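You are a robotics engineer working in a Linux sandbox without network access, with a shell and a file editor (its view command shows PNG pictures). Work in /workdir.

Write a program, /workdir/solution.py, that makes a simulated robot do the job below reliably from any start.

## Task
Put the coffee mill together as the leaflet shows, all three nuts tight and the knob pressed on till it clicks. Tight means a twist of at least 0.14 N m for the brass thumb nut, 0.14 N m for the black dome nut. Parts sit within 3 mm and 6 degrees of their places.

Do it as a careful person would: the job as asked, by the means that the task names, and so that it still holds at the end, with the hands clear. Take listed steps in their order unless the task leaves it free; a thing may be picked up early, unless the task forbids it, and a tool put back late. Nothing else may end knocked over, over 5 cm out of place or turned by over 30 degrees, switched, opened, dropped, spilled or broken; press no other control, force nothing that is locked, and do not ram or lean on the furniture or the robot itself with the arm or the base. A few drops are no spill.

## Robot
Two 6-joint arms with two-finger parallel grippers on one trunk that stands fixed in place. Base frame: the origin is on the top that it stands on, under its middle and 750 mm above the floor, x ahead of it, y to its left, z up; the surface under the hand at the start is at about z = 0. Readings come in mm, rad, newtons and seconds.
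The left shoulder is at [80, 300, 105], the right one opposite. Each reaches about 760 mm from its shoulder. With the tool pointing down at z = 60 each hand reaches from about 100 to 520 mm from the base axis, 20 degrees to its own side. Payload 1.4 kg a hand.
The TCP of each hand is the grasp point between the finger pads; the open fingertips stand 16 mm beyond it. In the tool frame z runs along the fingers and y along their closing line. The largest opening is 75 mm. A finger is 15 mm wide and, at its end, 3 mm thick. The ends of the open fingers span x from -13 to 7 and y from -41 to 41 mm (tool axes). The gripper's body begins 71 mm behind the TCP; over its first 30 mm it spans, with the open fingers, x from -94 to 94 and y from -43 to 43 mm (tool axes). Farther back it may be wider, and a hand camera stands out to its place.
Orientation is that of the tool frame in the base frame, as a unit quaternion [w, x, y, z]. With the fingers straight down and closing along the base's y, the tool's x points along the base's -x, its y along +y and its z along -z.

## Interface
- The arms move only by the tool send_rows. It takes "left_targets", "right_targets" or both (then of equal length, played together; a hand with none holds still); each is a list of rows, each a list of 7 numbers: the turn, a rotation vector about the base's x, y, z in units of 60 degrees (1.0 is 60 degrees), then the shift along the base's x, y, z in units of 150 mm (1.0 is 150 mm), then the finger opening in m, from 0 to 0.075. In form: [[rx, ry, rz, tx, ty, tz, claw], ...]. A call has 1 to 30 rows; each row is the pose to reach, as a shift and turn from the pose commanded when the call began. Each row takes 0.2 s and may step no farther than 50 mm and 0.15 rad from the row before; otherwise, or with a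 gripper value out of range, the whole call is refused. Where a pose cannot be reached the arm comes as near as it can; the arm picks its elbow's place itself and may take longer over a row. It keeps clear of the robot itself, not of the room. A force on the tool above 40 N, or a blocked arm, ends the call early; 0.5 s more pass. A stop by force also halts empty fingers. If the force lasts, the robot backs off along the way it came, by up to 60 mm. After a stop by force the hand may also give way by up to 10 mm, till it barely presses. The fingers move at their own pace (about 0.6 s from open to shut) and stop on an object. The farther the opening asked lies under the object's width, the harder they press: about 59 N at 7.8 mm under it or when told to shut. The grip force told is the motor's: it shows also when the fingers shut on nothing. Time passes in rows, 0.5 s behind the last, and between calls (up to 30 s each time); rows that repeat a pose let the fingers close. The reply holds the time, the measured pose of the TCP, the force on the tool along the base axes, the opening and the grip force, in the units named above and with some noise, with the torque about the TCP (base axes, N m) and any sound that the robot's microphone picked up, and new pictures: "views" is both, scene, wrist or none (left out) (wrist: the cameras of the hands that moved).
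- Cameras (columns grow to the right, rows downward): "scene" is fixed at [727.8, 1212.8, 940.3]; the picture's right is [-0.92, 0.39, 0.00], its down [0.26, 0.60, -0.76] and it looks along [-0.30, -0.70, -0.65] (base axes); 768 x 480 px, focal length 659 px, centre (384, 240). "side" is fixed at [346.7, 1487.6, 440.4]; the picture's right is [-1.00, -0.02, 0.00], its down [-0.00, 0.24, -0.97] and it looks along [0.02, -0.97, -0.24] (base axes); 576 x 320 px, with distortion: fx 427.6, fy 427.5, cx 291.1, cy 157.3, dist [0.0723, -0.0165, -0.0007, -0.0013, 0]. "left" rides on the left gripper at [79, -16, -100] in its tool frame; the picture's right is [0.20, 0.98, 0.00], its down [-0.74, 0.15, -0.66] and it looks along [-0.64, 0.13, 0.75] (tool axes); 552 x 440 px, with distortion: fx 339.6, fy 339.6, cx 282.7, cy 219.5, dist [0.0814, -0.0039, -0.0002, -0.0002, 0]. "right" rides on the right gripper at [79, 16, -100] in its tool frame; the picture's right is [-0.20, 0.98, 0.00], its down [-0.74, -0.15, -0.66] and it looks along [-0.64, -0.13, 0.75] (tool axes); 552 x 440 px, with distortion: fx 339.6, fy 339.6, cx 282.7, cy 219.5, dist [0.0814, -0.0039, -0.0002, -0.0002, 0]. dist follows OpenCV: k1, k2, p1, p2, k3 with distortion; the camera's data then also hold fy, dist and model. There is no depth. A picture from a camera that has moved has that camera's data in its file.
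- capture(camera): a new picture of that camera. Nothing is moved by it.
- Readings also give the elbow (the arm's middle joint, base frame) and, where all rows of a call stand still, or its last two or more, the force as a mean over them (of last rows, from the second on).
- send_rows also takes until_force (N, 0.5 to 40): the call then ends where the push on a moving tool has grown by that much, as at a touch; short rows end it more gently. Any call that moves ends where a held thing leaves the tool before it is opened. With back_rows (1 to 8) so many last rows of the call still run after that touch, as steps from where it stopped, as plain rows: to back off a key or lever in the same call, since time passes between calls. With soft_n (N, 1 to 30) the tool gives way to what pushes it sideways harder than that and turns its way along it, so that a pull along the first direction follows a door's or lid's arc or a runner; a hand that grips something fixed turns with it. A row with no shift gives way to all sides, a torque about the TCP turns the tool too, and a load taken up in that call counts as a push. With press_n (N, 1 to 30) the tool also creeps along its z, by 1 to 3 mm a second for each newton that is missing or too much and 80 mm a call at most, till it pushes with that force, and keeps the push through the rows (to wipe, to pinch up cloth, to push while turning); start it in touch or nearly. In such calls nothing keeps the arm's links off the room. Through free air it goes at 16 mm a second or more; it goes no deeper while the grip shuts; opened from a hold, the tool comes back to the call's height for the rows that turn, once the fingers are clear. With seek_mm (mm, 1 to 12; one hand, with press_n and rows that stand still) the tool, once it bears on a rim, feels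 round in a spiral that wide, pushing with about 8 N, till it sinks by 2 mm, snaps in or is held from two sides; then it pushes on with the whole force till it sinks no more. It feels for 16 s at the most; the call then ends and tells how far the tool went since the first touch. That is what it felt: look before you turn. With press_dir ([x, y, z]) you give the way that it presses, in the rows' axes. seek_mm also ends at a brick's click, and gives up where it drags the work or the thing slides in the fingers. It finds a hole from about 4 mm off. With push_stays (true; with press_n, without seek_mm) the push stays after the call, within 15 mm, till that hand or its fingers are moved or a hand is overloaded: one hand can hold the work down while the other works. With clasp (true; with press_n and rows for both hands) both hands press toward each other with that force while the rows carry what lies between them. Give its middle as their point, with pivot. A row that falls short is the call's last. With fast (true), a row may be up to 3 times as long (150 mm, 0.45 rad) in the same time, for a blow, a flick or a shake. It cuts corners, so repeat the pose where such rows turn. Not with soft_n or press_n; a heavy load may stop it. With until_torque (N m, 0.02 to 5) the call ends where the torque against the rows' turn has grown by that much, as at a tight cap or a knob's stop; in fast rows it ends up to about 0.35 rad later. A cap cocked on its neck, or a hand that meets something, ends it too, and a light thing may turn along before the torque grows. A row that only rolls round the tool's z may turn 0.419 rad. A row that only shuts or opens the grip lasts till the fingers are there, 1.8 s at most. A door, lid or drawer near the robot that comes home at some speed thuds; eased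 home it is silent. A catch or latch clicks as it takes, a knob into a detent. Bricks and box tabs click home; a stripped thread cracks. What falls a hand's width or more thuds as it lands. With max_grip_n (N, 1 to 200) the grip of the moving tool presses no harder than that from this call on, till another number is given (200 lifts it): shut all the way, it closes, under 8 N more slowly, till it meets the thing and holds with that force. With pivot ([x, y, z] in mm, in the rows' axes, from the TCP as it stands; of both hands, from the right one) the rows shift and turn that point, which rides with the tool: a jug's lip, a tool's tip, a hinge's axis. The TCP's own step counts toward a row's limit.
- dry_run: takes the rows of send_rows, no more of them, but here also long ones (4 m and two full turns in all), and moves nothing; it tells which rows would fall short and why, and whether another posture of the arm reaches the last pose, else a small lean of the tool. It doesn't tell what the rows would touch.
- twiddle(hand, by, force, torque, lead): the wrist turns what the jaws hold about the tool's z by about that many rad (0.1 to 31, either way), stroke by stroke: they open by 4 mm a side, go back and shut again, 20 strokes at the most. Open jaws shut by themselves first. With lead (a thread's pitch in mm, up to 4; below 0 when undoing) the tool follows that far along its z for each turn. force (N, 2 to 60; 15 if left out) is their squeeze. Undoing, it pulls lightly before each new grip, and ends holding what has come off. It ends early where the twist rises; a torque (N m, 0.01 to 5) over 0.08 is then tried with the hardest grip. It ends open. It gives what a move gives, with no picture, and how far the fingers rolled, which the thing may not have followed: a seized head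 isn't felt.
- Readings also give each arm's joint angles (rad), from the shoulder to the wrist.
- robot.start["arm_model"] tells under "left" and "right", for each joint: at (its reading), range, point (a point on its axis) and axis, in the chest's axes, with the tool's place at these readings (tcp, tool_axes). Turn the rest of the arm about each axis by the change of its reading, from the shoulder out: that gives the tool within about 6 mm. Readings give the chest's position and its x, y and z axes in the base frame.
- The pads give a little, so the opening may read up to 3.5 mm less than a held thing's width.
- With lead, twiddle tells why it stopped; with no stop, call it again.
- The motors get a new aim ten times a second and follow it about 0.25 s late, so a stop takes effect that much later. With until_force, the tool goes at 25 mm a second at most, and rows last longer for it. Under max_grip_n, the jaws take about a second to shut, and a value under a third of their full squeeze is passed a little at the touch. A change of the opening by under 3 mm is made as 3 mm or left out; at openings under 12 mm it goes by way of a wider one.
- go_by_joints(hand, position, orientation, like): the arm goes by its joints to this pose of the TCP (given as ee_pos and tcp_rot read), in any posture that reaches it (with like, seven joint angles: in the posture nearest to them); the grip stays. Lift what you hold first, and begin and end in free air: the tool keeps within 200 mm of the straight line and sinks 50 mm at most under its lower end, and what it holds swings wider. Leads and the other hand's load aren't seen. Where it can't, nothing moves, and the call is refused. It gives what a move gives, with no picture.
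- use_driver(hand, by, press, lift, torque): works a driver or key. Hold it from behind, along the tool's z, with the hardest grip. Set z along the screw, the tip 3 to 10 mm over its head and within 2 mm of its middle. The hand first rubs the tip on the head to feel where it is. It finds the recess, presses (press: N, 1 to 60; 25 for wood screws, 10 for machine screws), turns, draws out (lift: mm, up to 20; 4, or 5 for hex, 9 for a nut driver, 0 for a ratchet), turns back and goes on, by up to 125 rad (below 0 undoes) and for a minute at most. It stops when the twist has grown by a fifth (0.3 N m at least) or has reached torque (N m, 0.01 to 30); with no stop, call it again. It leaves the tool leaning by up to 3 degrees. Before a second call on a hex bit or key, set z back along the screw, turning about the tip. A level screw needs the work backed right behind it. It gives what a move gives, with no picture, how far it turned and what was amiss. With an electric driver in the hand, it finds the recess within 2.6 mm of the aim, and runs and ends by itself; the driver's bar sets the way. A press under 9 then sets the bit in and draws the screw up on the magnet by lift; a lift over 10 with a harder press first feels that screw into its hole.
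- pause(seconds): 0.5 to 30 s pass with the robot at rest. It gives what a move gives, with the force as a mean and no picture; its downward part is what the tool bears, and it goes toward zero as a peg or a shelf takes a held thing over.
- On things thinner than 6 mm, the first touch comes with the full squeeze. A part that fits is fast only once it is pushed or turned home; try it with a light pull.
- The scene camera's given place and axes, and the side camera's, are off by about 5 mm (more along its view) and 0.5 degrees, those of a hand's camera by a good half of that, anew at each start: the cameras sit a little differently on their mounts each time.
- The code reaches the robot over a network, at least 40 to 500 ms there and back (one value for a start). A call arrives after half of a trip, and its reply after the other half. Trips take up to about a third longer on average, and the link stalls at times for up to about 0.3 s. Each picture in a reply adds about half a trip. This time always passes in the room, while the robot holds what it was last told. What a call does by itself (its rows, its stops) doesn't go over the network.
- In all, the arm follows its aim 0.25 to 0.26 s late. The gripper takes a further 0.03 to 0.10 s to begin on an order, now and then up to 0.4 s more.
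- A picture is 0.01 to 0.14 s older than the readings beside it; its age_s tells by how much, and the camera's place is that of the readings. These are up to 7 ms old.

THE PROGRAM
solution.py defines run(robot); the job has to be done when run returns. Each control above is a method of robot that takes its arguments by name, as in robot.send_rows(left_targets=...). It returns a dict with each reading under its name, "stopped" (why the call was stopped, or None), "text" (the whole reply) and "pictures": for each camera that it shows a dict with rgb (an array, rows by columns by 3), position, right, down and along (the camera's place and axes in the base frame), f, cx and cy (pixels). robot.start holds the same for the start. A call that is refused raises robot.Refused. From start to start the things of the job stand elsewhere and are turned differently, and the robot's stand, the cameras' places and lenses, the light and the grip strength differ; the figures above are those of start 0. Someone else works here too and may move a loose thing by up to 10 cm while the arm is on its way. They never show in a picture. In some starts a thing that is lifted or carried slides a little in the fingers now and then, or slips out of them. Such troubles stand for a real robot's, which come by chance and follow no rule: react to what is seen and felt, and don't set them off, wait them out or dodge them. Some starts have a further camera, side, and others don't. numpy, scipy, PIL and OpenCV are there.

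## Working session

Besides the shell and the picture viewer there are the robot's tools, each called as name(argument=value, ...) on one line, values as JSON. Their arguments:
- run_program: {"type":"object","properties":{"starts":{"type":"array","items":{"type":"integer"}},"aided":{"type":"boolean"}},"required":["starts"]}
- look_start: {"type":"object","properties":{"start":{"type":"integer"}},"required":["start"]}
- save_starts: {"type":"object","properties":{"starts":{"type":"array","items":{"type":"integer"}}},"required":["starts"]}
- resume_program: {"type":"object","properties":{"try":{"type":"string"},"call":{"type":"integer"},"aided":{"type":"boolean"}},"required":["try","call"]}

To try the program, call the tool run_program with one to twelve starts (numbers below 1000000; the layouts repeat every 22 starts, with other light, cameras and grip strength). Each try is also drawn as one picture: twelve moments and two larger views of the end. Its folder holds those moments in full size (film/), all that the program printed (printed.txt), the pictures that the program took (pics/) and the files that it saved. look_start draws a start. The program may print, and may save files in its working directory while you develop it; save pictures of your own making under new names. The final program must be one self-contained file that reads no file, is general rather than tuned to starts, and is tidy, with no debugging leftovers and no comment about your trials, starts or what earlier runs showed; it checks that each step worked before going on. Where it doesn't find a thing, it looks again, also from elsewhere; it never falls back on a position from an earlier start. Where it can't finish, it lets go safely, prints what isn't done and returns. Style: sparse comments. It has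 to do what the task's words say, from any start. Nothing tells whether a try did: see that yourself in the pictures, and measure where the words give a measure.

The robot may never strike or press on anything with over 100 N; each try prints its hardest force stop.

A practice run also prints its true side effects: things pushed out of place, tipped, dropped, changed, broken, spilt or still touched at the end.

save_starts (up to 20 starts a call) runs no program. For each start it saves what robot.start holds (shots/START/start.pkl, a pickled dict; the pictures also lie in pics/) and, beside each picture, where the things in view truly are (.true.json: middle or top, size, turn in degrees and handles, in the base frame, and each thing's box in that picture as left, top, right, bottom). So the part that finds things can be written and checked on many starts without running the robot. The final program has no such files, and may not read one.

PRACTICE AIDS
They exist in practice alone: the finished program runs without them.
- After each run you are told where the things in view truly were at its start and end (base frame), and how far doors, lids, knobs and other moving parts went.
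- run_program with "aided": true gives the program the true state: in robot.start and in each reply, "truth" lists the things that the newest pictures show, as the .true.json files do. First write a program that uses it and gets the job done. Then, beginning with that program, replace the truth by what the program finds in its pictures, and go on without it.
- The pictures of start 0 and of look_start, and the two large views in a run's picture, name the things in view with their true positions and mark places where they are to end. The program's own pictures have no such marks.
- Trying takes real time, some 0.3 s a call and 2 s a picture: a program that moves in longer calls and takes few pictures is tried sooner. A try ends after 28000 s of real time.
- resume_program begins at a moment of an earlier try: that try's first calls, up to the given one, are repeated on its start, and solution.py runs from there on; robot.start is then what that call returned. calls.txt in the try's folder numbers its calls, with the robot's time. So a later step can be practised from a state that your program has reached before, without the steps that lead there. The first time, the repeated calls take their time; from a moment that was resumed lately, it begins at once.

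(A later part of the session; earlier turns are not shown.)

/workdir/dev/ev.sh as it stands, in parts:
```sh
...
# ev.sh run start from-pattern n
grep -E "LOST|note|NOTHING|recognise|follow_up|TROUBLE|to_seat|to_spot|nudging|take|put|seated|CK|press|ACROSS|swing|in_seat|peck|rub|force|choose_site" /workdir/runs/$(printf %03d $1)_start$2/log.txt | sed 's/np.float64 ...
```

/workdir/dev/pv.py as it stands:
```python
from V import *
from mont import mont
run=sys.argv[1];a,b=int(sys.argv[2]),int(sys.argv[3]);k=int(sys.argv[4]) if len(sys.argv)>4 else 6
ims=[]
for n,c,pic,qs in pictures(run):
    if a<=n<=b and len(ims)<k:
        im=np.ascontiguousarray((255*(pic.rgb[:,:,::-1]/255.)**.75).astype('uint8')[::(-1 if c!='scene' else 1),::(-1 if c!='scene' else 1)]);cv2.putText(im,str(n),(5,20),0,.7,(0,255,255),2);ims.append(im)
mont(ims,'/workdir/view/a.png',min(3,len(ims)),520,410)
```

View /workdir/view/a.png

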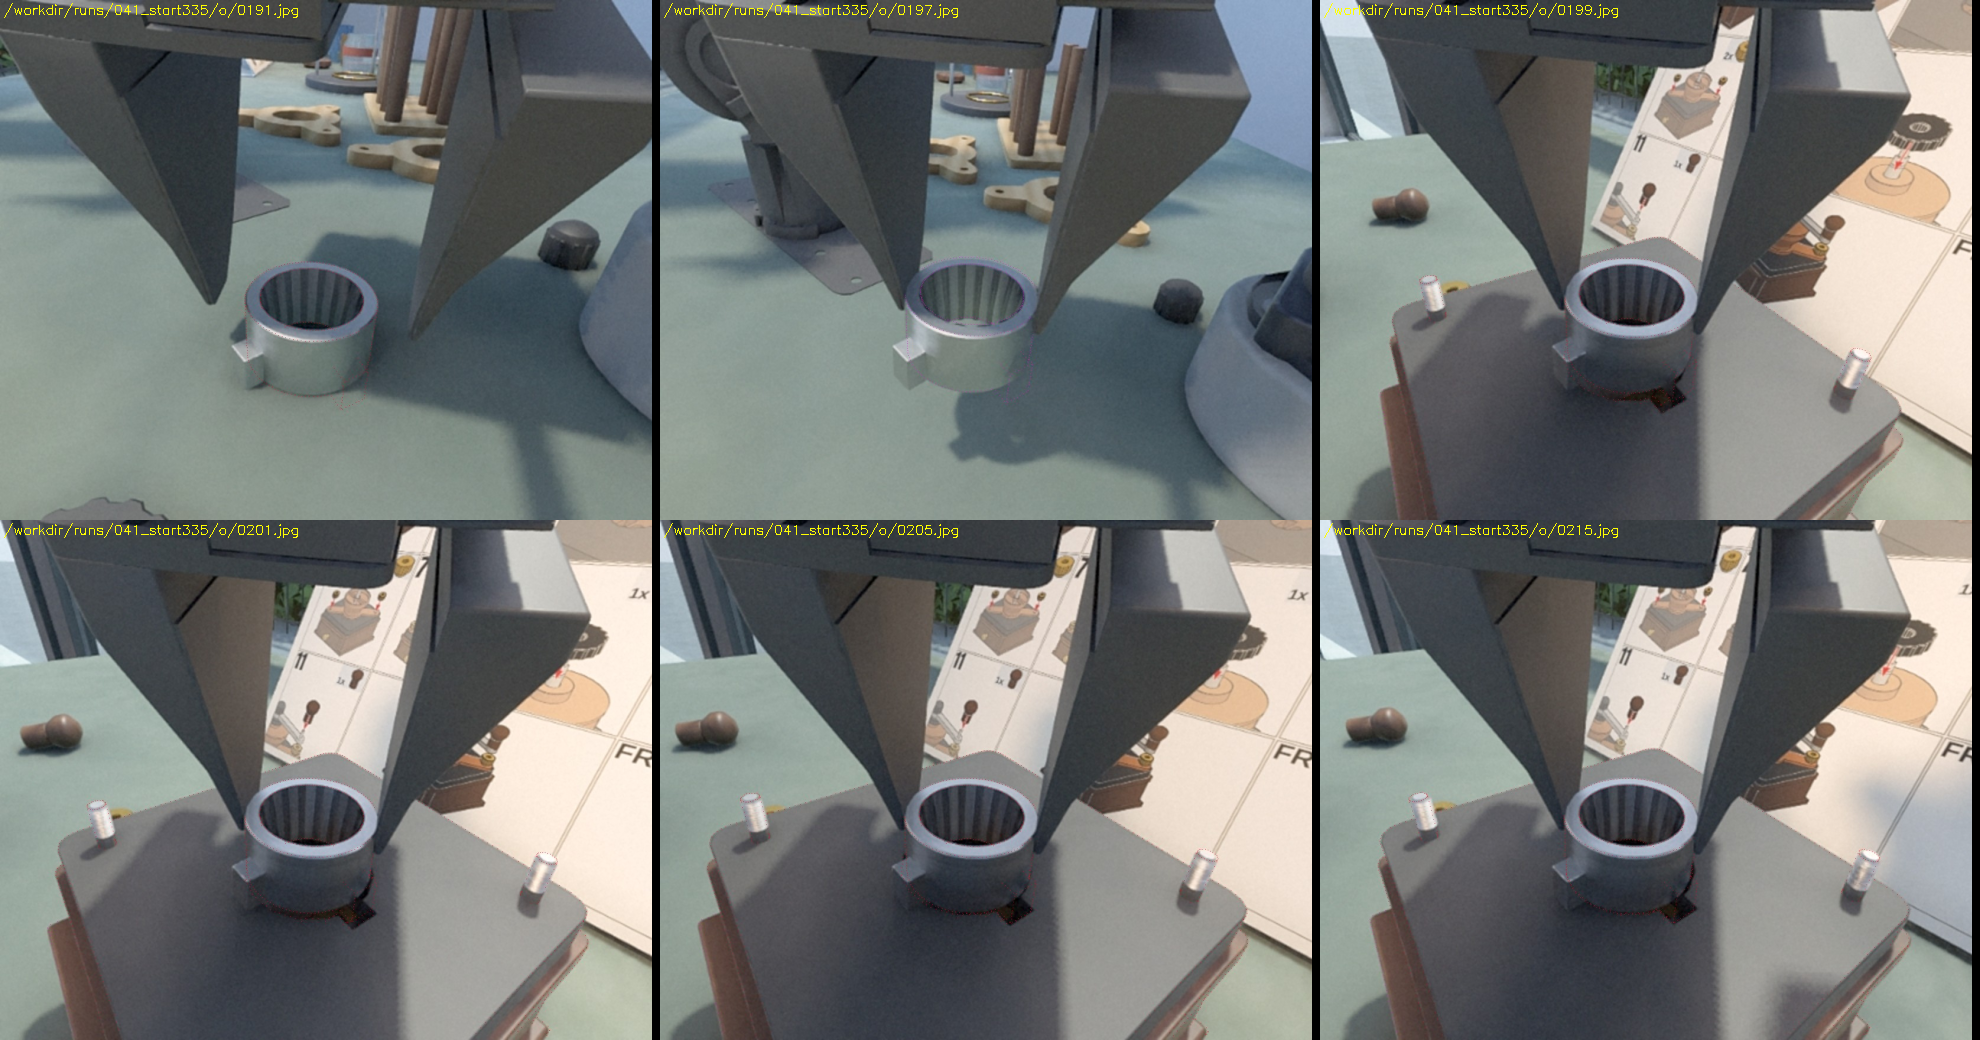

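```bash
cd /workdir; grep -v "^   see" runs/041_start351/log.txt | sed -E 's/np.float64//g; s/array//g' | grep -E "knob|TROUBLE" | grep -vE "follow_up|inspect" | cut -c1-120 | sed -n '1,14p;$p' ; grep -E "note \('knob|CK survey" runs/041_start351/log.txt | cut -c1-150; sed -n 80,190p src/70_search.py; cd dev; python pv.py 041_start351 24 70 9
```

```text
  recognise ('knob', (0.37), 24)
  recognise ('knob', (0.29), 26)
  recognise ('knob', (0.27), 28)
  recognise ('knob', (0.24), 51)
  recognise ('knob', (0.2), 54)
  recognise ('knob', None, 57)
  recognise ('knob', None, 59)
  recognise ('knob', (0.32), 66)
  recognise ('knob', (0.15), 68)
  recognise ('knob', None, 76)
  recognise ('knob', None, 91)
  recognise ('knob', None, 106)
  recognise ('knob', None, 132)
  recognise ('knob', (0.15), 135)
== CK knob call 1152 t 3152.8 real 4517
  note ('knob', 'worth 0.50', array([688., 348.,  13.]), 'yaw -1 tilt 80', None)
== CK survey call 414 t 1564.4 real 1681
  note ('knob', 'worth 0.56', array([ 99., 130.,  13.]), 'yaw -20 tilt 80', None)

    def boards(self, easel, centre, reach, count):
        """The best fits of the leaflet: not green, with its dark drawings and with the table before it."""
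        pic, back, ticks, starts = self.pic, inv(self.camera), np.arange(-reach, reach + 1, 10), []
        bare = self.bare(easel)
        grid = np.array([(centre[0] + x, centre[1] + y, 0) for x in ticks for y in ticks if math.hypot(x, y) < reach])
        probes = np.vstack([apply(BOARD, np.c_[DRAWINGS + BLANKS, np.zeros(12)]), [(x, -120, 0) for x in (-150, 0, 150)]])
        tints = np.where(bare[..., None] > 0, cv2.blur(pic.tints, (7, 7)), np.nan).astype(np.float32)
        P, along, maps = easel.solid.P[::4], easel.solid.T[::4], pic.edge_maps(3)
        for R in map(rz, np.arange(90) * 4 * DEG):
            at = grid[unit(grid - self.world.left.base[:3, 3] * (1, 1, 0)) @ R[:, 1] > 0.5]
            if not len(at):
                continue
            uv = pic.project(apply(back, at[:, None] + probes @ R.T))
            green, _, light = np.where(pic.within(uv), np.moveaxis(pic.sample(tints, uv), 2, 0), np.nan)
            green = np.nan_to_num(np.tanh(green - GREEN))
            darker = np.nan_to_num(np.tanh(light[:, 3:12].reshape(-1, 3, 3) - light[:, :3, None] - 0.5)).mean((1, 2))
            look = darker + np.minimum(green[:, 12:].mean(1), 0.3) - np.maximum(green[:, 3:12].mean(1), -0.3)
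            at, look = at[look > 0.4], look[look > 0.4]
            uv, ahead = (pic.project(apply(back, at[:, None] + Q @ R.T)) for Q in (P, P + along))
            bins = np.round(np.arctan2(*(ahead - uv)[..., ::-1].transpose(2, 0, 1)) * 12 / PI + 6).astype(int) % 12
            u, v = np.clip(uv.round().astype(int), 0, np.subtract(pic.size, 1)).transpose(2, 0, 1)
            score = np.mean(np.where(pic.within(uv) & (bare[v, u] > 0), maps[bins, v, u] / 127, 0.15), 1) + 0.3 * look
            starts += [(score[k], look[k], back @ pose(at[k], R)) for k in np.argsort(-score)[:2]]
        fits = []
        for _, look, T in sorted(starts, key=lambda s: -s[0])[:count]:
            fits.append(self.refine(easel, T, self.screens(easel), 4))
            fits[-1].worth += 0.5 * (look - 1.2)
        return sorted(fits, key=lambda f: -f.worth)

    def refine(self, thing, T, screens, width):
        A, solid = adjoint(inv(T)), thing.solid
        cov = A @ self.world.belief.spread(self.source()) @ A.T + solid.sliding(self.camera @ T, 30, 10)
        cov += spread(0.5, 0.5)
        fit = Fit(self.pic, solid, T, T, cov, screens, (width, 2.5, 1.5, 1.0))
        odd = surprise(cov, twist(T, fit.T), *fit.blunted()) if fit.shown else 0
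        fit.place = self.camera @ fit.T
        fit.worth = fit.score / solid.crisp ** 0.5 - 0.07 * math.log1p(odd / 6) - 0.2 * max(0.8 - fit.part, 0)
        return fit

    def flaw(self, thing, T, bare):
        """How badly the colours inside and round an outline suit a thing that lies on the table."""
        pic, solid = self.pic, thing.solid
        uv = pic.project(apply(T, solid.hull))
        pad = 7 + 0.05 * np.ptp(uv, axis=0).max()
        uv = np.stack(np.meshgrid(*np.linspace(uv.min(0) - pad, uv.max(0) + pad, 30).T), -1).reshape(-1, 2)
        uv = uv[pic.within(uv) & (pic.sample(bare, uv) > 0)]
        far = norm(apply(T, solid.middle))
        P, eye, pixel = apply(inv(T), pic.rays(uv) * (far + 2 * solid.radius)), inv(T)[:3, 3], far / pic.focal[0]
        inside, around = solid.hides(P, eye), solid.hides(P, eye, pad * pixel) & ~solid.hides(P, eye, 2.5 * pixel)
        if inside.sum() < 5 or around.sum() < 5:
            return 1.0
        slopes = [(pic.sample(pic.tone, uv[around] + d) - pic.sample(pic.tone, uv[around] - d)).mean(1) for d in np.eye(2)]
        busy = max(np.median(np.hypot(*slopes)) - 0.045, 0)
        inside, around = pic.sample(pic.tints, uv[inside]), pic.sample(pic.tints, uv[around])
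        table = np.median(around, 0)
        miss = np.linalg.norm(np.median(inside, 0) - table - TINTS[thing.kind] / TINT_SPREAD, axis=1).min()
        mixed = np.mean((np.abs(around[:, 0] - table[0]) > 1.4) | (around[:, 1] > table[1] + 2))
        return 0.1 * max(miss - 1.3, 0) + 0.4 * mixed + 0.15 * max(GREEN - table[0], 0) + 2.5 * busy

    def examine(self, thing, spot, bare, attitudes, slide=0.6):
        """The best fit of a thing that lies in one of the attitudes near a spot of the table, or None."""
        pic, solid, camera, starts = self.pic, thing.solid, self.camera, []
        back = inv(camera)
        middle = apply(back, (*spot, solid.middle[2]))
        pixels = solid.radius * pic.focal[0] / norm(middle)
        screens = [s for s in self.screens(thing) if overlaps(solid, pose(middle - solid.middle), *s[:2])]
        for R in attitudes:
            T = back @ solid.resting(*spot, R)
            line = Outline(pic, solid, T, screens, 120 if slide > 0.2 else 300)
            score = line.slide(T, int(4 + slide * pixels), min(5, 1 + int(slide * pixels / 18)))
            for value, shift in peaks(score, 2) if line.shown > 0.4 * line.whole else ():
                ray = camera[:3, :3] @ pic.rays(pic.project(apply(T, solid.middle)) + shift)
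                drop = apply(camera @ T, solid.middle)[2] - camera[2, 3]
                starts.append((value, back @ solid.resting(*(camera[:3, 3] + ray * drop / ray[2])[:2], R)))
        starts = sorted(starts, key=lambda s: -s[0])[:min(6, 1 + len(attitudes))]
        fits = [self.refine(thing, T, screens, 2 + pixels / 25) for _, T in starts]
        fits = [fit for fit in fits if fit.part > 0.4]
        for fit in fits:
            lay = thing.hint is not None and thing.hint[2] < solid.radius
            tipped = lay and abs(tilt_of(fit.place) - tilt_of(thing.T)) > 25 * DEG
            fit.worth -= self.flaw(thing, fit.T, bare) + 0.08 * tipped
            fit.spot = apply(fit.place, solid.middle)
        return best_of(fits)

    def sightings(self, thing, centre, reach, count):
        """The best fit at each of the likeliest spots, best first. Only what has been lost may have tipped over."""
        bare, solid = self.bare(thing), thing.solid
        stances = solid.stances[:1 if thing.hint is None else None]
        fits = (best_of(self.examine(thing, spot, bare, solid.attitudes(stance)) for stance in stances)
                for spot in self.spots(thing, bare, centre, reach, count))
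        return sorted(filter(None, fits), key=lambda f: -f.worth)

    def closely(self, thing, spot, reach):
        """Sightings near a spot, each tried again in all its turns."""
        bare, solid = self.bare(thing), thing.solid
        fits = self.sightings(thing, spot, reach, 3) + [self.examine(thing, spot[:2], bare, solid.attitudes(solid.stances[0]))]
        found = []
        for fit in sorted(filter(None, fits), key=lambda f: -f.worth):
            if fit.worth > 0 and all(norm(fit.spot - other.spot) > 0.6 * solid.radius for other in found):
                attitudes = solid.attitudes(solid.level(fit.place))
                found.append(best_of([fit, self.examine(thing, fit.spot[:2], bare, attitudes, 0.15)]))
        return found


def best_of(fits):
    return max(filter(None, fits), key=lambda f: f.worth, default=None)
```

View /workdir/view/a.png

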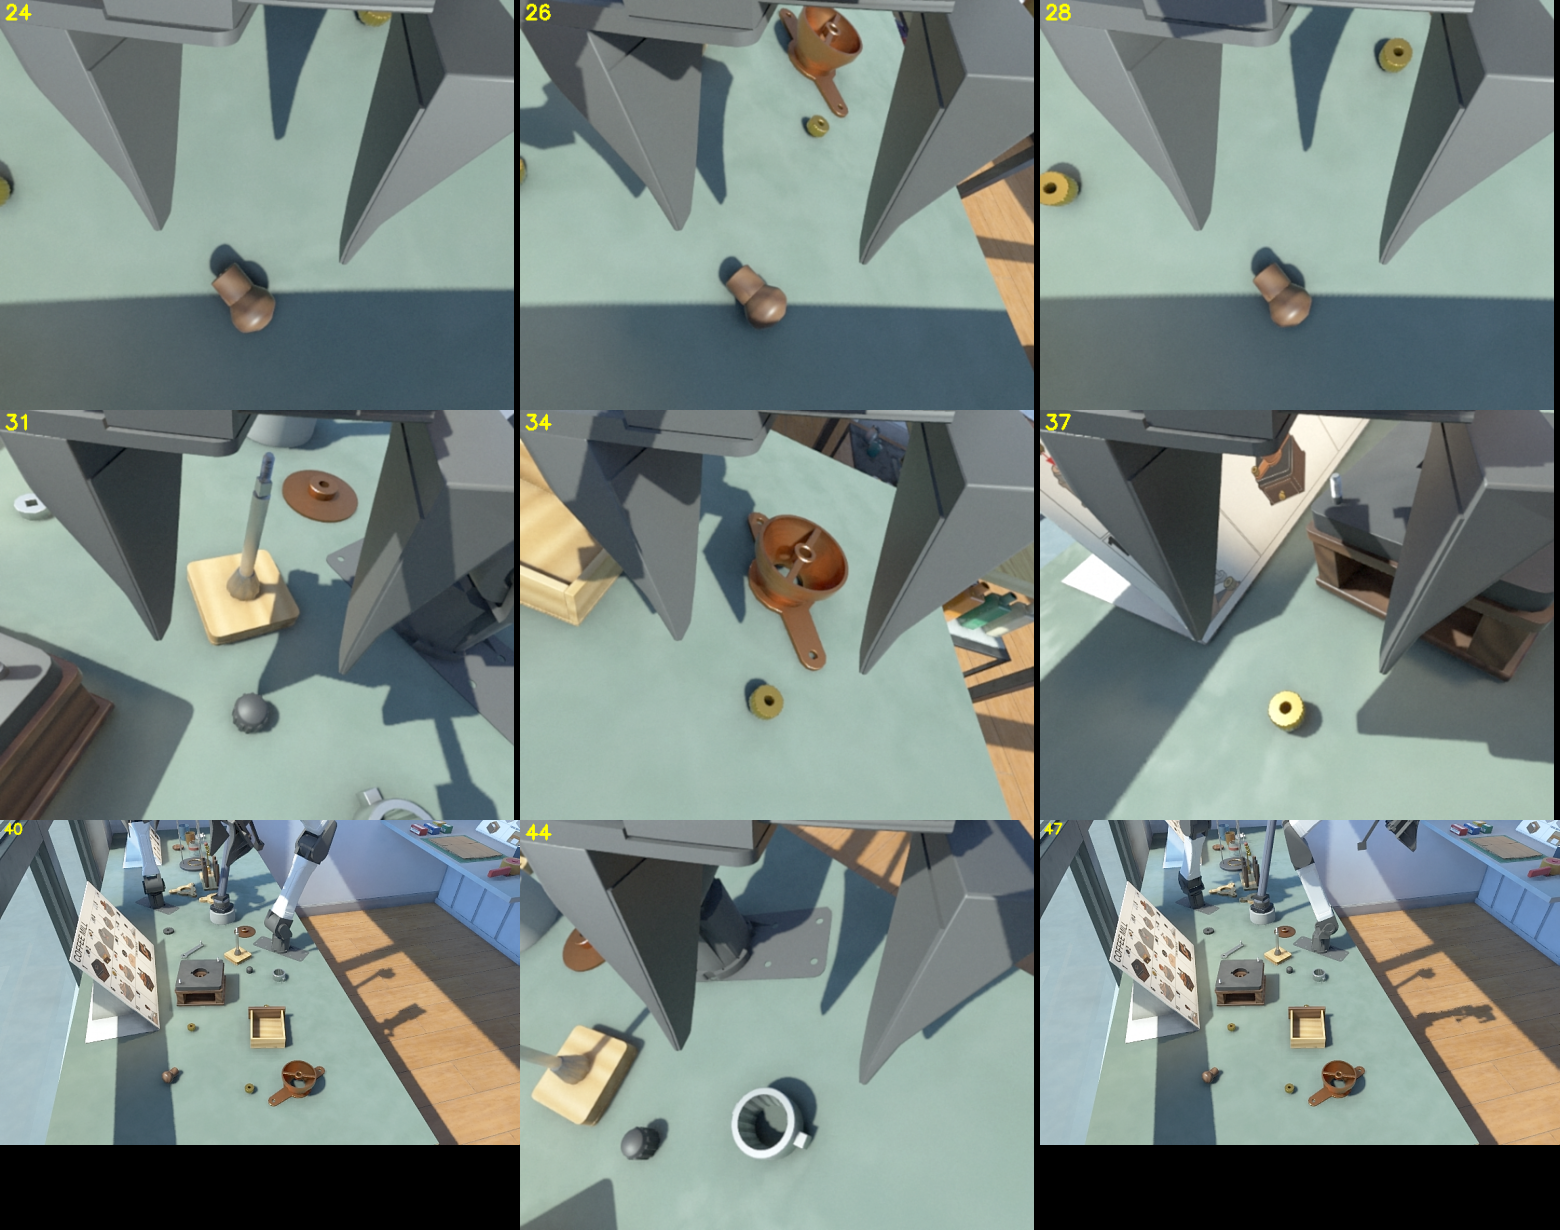

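```bash
cd /workdir; wc -l src/*.py; cat src/50_arm.py
```

```text
   146 src/10_geom.py
   178 src/20_solids.py
    83 src/25_parts.py
   220 src/30_vision.py
    82 src/40_belief.py
   284 src/50_arm.py
   449 src/60_world.py
   187 src/70_search.py
   522 src/75_planning.py
   256 src/78_finder.py
   241 src/80_handling.py
   412 src/90_job.py
  3060 total
# ---------------------------------------------------------------- the arms

DOWN = np.diag([-1.0, 1.0, -1.0])
UPPER, FORE, CROOK = 264.03, math.hypot(244.98, 60.03), math.atan2(60.03, 244.98)
FLANGE = pose((-44, 0, -166.3), DOWN)
STIFFNESS = vec(80, 80, 80, 10.5, 10.5, 10) * 1000
FRICTION = vec(2, 3, 4, 4, 4, 5) / 1000
LEVER = vec(350, 350, 350, 240, 170, 90)
WANDER = about((0, 0, -80), spread(0.9, 0.25))
FREE = np.inf
RAISED = vec(0, -0.42, 1.3, 1.4, 0, 0)


class Stuck(Exception):
    """A step could not be done."""


def links(q):
    a, b, c, d = rz(q[0]), ry(q[1]), ry(q[2] - PI / 2), ry(q[3] - PI / 2)
    return [pose(a[:, 0] * 20, a), pose(b[:, 2] * UPPER, b), pose(c @ (244.98, 0, 60.03), c), pose(d[:, 2] * -74, d),
            pose(R=rx(q[4])), pose(R=rz(q[5])) @ FLANGE]


def sag_terms(q):
    """Rows of: link, axis and how much of each unknown sag this posture brings about."""
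    lean, fore = q[1] + q[2] + q[3] - PI, math.sin(q[1] + q[2] - CROOK)
    return [(0, 2, q[0]), (1, 1, math.sin(q[1])), (1, 1, fore), (2, 1, fore), (3, 1, math.sin(lean)),
            (4, 0, math.cos(lean) * math.sin(q[4]))]


def hand_turn(heading, lean=0.0, bank=0.0):
    """Tool axes for fingers that point down, leant forward along the heading and banked across it."""
    return rz(heading) @ ry(-lean) @ rz(bank) @ DOWN


def quaternion_turn(q):
    return Rotation.from_quat(np.roll(q, -1)).as_matrix()


class Arm:
    """One arm. Joint values q are as read; poses are where the tool truly is believed to be."""

    def __init__(self, robot, name, belief):
        self.robot, self.name, self.belief = robot, name, belief
        self.side = 1 if name == "left" else -1
        start = robot.start
        model = start["arm_model"][name]
        self.base = pose(np.add(start["chest position"], [*model["point"][0][:2], 0]).round())
        self.lo, self.hi = np.sort([self.from_readings(v) for v in np.transpose(model["range"])], 0)
        self.lo[2] = CROOK + 0.12
        self.errors = [belief.add(spread(mm, deg)) for mm, deg in (
            ((7, 7, 3), (0.5, 0.8, 1.3)), ((4, 1, 2), (0.3, 1.3, 0.3)), (2, (0.3, 1.3, 0.3)),
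            ((3, 1, 2), (0.3, 2.2, 0.3)), (1.5, (2.2, 0.3, 0.3)), (1, (0.3, 0.3, 2.2)), ((1.5, 1.5, 3), 0.3))]
        self.sag = belief.add(spread(vec(0.25, 0.6, 0.5) * DEG, (0.5, 0.6, 0.6)))
        self.wander = belief.add(WANDER)
        self.read(start)
        self.aim, self.bias, self.visited, self.opening = self.q, np.zeros(6), self.q, OPEN
        self.held, self.held_width, self.load, self.heard = None, 0.0, 0.0, ""
        self.rest = RAISED + vec(1.1 if name == "left" else -0.5, 0, 0, 0, 0, 0)
        mount = inv(self.forward(self.q)) @ Picture(start["pictures"][name]).given
        self.mount = belief.add(spread((1.9, 1.9, 3.5), 0.35), mount)

    def from_readings(self, j):
        return vec(-self.side * j[0], j[1], j[3], j[4], self.side * (j[5] - PI / 2), self.side * j[6])

    def read(self, reply):
        q = self.from_readings(reply[self.name + "_joint angles"])
        J = self.jacobian(q)[:3]
        miss = np.subtract(reply[self.name + "_ee_pos"], self.forward(q)[:3, 3])
        self.q = q + J.T @ np.linalg.solve(J @ J.T + 1e4 * np.eye(3), miss)
        self.width, self.squeeze = reply[self.name + "_width"], reply[self.name + "_grip_force"]
        self.force = np.array(reply.get(self.name + "_mean force", reply[self.name + "_force"]))
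        self.torque = np.array(reply[self.name + "_torque"])

    def frames(self, q, corrected=False):
        T, out = self.base, []
        bend = np.zeros((7, 3))
        if corrected:
            for (link, axis, share), size in zip(sag_terms(q), self.sag.total):
                bend[link, axis] += share * size
        for k, link in enumerate(links(q) + [np.eye(4)]):
            if corrected:
                T = T @ self.errors[k].T @ pose(R=rot(bend[k])) if k < 5 else T @ self.errors[k].T
            out.append(T)
            T = T @ link
        return out

    def forward(self, q):
        return self.frames(q)[-1]

    def jacobian(self, q, point=None):
        frames = np.array(self.frames(q))
        axes = frames[range(6), :3, (2, 1, 1, 1, 0, 2)]
        point = frames[-1, :3, 3] if point is None else point
        return np.vstack([np.cross(axes, point - frames[:6, :3, 3]).T, axes.T])

    def backward(self, T):
        """Joint values of the flawless arm for a pose, or for an array of poses."""
        M = T[..., :3, :3] * (-1, 1, -1)
        x, y, z = np.moveaxis(T[..., :3, 3] + M @ (44, 0, 166.3) - self.base[:3, 3], -1, 0)
        swing = np.arctan2(y, x)
        c, s = np.cos(swing)[..., None], np.sin(swing)[..., None]
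        ahead, across = c * M[..., 0, :] + s * M[..., 1, :], c * M[..., 1, :] - s * M[..., 0, :]
        lean = np.arctan2(ahead[..., 2], M[..., 2, 2])
        x, z = np.hypot(x, y) - 20 + 74 * np.sin(lean), z + 74 * np.cos(lean)
        far = np.clip(np.hypot(x, z), 60, UPPER + FORE - 1e-3)
        shoulder = np.arctan2(x, z) - np.arccos((UPPER ** 2 + far ** 2 - FORE ** 2) / (2 * UPPER * far))
        elbow = PI + CROOK - np.arccos((UPPER ** 2 + FORE ** 2 - far ** 2) / (2 * UPPER * FORE))
        return np.stack([swing, shoulder, elbow, lean + PI - shoulder - elbow,
                         -np.arcsin(np.clip(across[..., 2], -1, 1)), np.arctan2(across[..., 0], across[..., 1])], -1)

    def leeway(self, q):
        """How far the joints are from their limits, and the wrist from passing over the base."""
        fore = q[..., 1] + q[..., 2]
        out = UPPER * np.sin(q[..., 1]) + FORE * np.sin(fore - CROOK) + 74 * np.sin(fore + q[..., 3])
        return np.minimum(np.minimum(q - self.lo, self.hi - q).min(-1), (out - 20) / 250)

    def strain(self, q):
        """How awkward a posture is; infinite near the joints' limits."""
        leeway = self.leeway(q)
        cost = 0.15 * q[..., 5] ** 2 + 0.6 * q[..., 4] ** 2 + 0.04 / np.maximum(leeway, 0.01)
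        return np.where(leeway > 0.04, cost, np.inf)

    def place(self, q):
        return self.frames(q, True)[-1] @ self.wander.T

    def solve(self, T, margin=0.02):
        """The joint values that bring the tool to T, or None."""
        guess = T
        for n in range(3):
            q = self.backward(guess)
            if self.leeway(q) < margin - (0.2, 0.02, 0)[n]:
                return None
            if n < 2:
                guess = T @ inv(self.place(q)) @ self.forward(q)
        return q

    def nearest(self, T, within=6.0):
        """The joint values that bring the tool to T, or else within so many mm of it; or None."""
        q, limits = self.solve(T, 0.005), (self.lo + 0.006, self.hi - 0.006)
        if q is not None:
            return q
        best = least_squares(lambda v: twist(self.place(v), T) * (1, 1, 1, 80, 80, 80),
                             np.clip(self.backward(T), *limits), bounds=limits, max_nfev=15)
        return best.x if norm(best.fun) < within else None

    def tool(self):
        moved = norm((self.q - self.visited) * LEVER)
        self.belief.fade(self.wander, math.exp(-moved / 700), WANDER)
        self.visited = self.q
        frames = self.frames(self.q, True)
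        U, back = Uncertain(frames[-1]), inv(frames[-1])
        for node, T in zip(self.errors, frames):
            U.J[:, node.at] = adjoint(back @ T)
        for k, (link, axis, share) in enumerate(sag_terms(self.q)):
            U.J[:, self.sag.at.start + k] = share * U.J[:, self.errors[link].at.start + 3 + axis]
        return U @ self.wander.value()

    def camera(self):
        return self.tool() @ self.mount.value()

    @property
    def T(self):
        return self.place(self.q)

    def rows(self, aims, openings=None):
        rows, origin, turn = [], self.forward(self.aim), np.zeros(3)
        for q, opening in zip(aims, openings or [self.opening] * len(aims)):
            T = self.forward(q)
            w, shift = rotvec(T[:3, :3] @ origin[:3, :3].T), (T[:3, 3] - origin[:3, 3]) / 150
            turn = min(w, w - 2 * PI * unit(w), key=lambda v: norm(v - turn))
            rows.append([*map(float, turn / (60 * DEG)), *map(float, shift), opening / 1000])
        return {self.name + "_targets": rows}

    def allowed(self, path, opening):
        """Whether the robot's own check lets the arm through these joint values, coming from above."""
        top = RAISED + path[0] * (1, 0, 0, 0, 0, 1)
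        lead_in = [*np.linspace(self.aim, top, 6)[1:], *np.linspace(top, path[0], 5)[1:-1]]
        aims = lead_in + [q + self.lead(q) for a, b in zip(path[:1] + path, path) for q in ((a + b) / 2, b)]
        text = self.robot.dry_run(**self.rows(aims, [min(opening + 8, OPEN)] * len(aims)))["text"]
        short = re.search(r"short: row ([\d, ]+)", text)
        return not short or int(short[1].split(",")[-1]) <= len(lead_in)

    def send(self, aims, openings=None, **options):
        """Play joint aims as rows. False if the call ended early."""
        aims = [np.clip(q, self.lo + 0.004, self.hi - 0.004) for q in aims]
        reply = self.robot.send_rows(**self.rows(aims, openings), **options)
        self.read(reply)
        self.aim, self.opening = aims[-1], openings[-1] if openings else self.opening
        self.heard += reply["text"]
        whole = not reply["stopped"] and "out of reach" not in reply["text"]
        if not whole:
            self.anchor(self.q + self.lead(self.q))
        if self.held and not self.holds:
            raise Stuck(f"the {self.held.name} slipped out of the fingers")
        return whole

    @property
    def holds(self):
        return bool(self.held) and abs(self.width - self.held_width) < min(5, 0.6 * self.held_width)

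    def anchor(self, q):
        """Go to joint values by an absolute command, so that the aim is known exactly."""
        q = np.clip(q, self.lo + 0.01, self.hi - 0.01)
        T = self.forward(q)
        like = [-self.side * q[0], q[1], 0, q[2], q[3], self.side * q[4] + PI / 2, self.side * q[5]]
        turn = np.roll(Rotation.from_matrix(T[:3, :3]).as_quat(), 1)
        try:
            self.read(self.robot.go_by_joints(hand=self.name, position=T[:3, 3].tolist(), orientation=turn.tolist(),
                                              like=[float(v) for v in like]))
            self.aim = q
        except self.robot.Refused:
            self.aim = self.q

    def play(self, aims, pace=40.0, **options):
        """Go through joint aims, at most `pace` mm a row."""
        rows, q = [], self.aim
        for goal in aims:
            n = max(1, math.ceil(norm((goal - q) * LEVER) / (1.5 * pace)))
            while True:
                way = [q + (goal - q) * k / n for k in range(n + 1)]
                poses = [self.forward(v) for v in way]
                steps = np.array([twist(a, b) for a, b in zip(poses, poses[1:])])
                worst = max(np.linalg.norm(steps[:, :3], axis=1).max() / pace,
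                            np.linalg.norm(steps[:, 3:], axis=1).max() / min(0.14, 0.04 + pace / 100))
                if worst <= 1:
                    break
                n = max(n + 1, math.ceil(n * worst))
            rows, q = rows + way[1:], goal
        rows.append(rows[-1])
        return all(self.send(rows[k:k + 30], **options) for k in range(0, len(rows), 30))

    def lead(self, q):
        """How far the aim must lead the joints to bear the load."""
        return self.bias + (self.jacobian(q)[2] * self.load / STIFFNESS if self.load else 0)

    def follow(self, path, pace=40.0, **options):
        """Go through joint values, aiming past each by what friction and load hold back."""
        aims = [b + self.lead(b) + FRICTION * np.tanh((b - a) / 0.002) for a, b in zip([self.q] + path, path)]
        return self.play(aims, pace, **options)

    def straight(self, start, goal, gap, within):
        """Joint values along the straight way between two poses, or None."""
        w = rotvec(goal[:3, :3] @ start[:3, :3].T)
        d = goal[:3, 3] - start[:3, 3]
        n = max(1, math.ceil(max(norm(d), 150 * norm(w)) / gap))
        path = []
        for k in range(1, n + 1):
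            path.append(self.nearest(pose(start[:3, 3] + d * k / n, rot(w * k / n) @ start[:3, :3]), within))
            if path[-1] is None:
                return None
        return path

    def line(self, goal, pace=12.0, within=6.0):
        path = self.straight(self.T, goal, max(pace, 6.0) * 0.95, within)
        if path is None:
            raise Stuck(f"the {self.name} hand cannot reach")
        return self.follow(path, pace)

    def miss(self, goal, point):
        return apply(goal, point) - apply(self.T, point)

    def settle(self, goal, within=0.5, point=(0, 0, 10), tries=3, counts=(1, 1, 1)):
        """Nudge the aim till a point of the tool is where the goal has it, along the axes that count."""
        for _ in range(tries):
            q = self.nearest(goal, 3)
            if q is None or norm(self.miss(goal, point) * counts) < within and norm(twist(self.T, goal)[3:]) < 0.02:
                return
            error = np.clip(q - self.q, -0.03, 0.03)
            lead = np.clip(self.aim - self.q, -0.05, 0.05)
            wanted = self.bias + 0.7 * FRICTION * np.tanh(error / 0.001)
            lead = np.where((wanted - lead) * error > 0, wanted, lead)
            if not self.play([self.q + lead + 0.8 * error]):
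                return
            self.bias = np.clip(self.bias + 0.15 * (self.aim - self.q - self.bias), -0.03, 0.03)

    def yielded(self, q, force, point):
        """How far the aim must lead the joints to press with this force at a point of the tool."""
        return force @ self.jacobian(q, apply(self.forward(q), point))[:3] / STIFFNESS

    def jaws(self, opening, force=200):
        self.send([self.aim] * 4, [float(min(max(opening, 0.0), OPEN))] * 4, max_grip_n=force)
```

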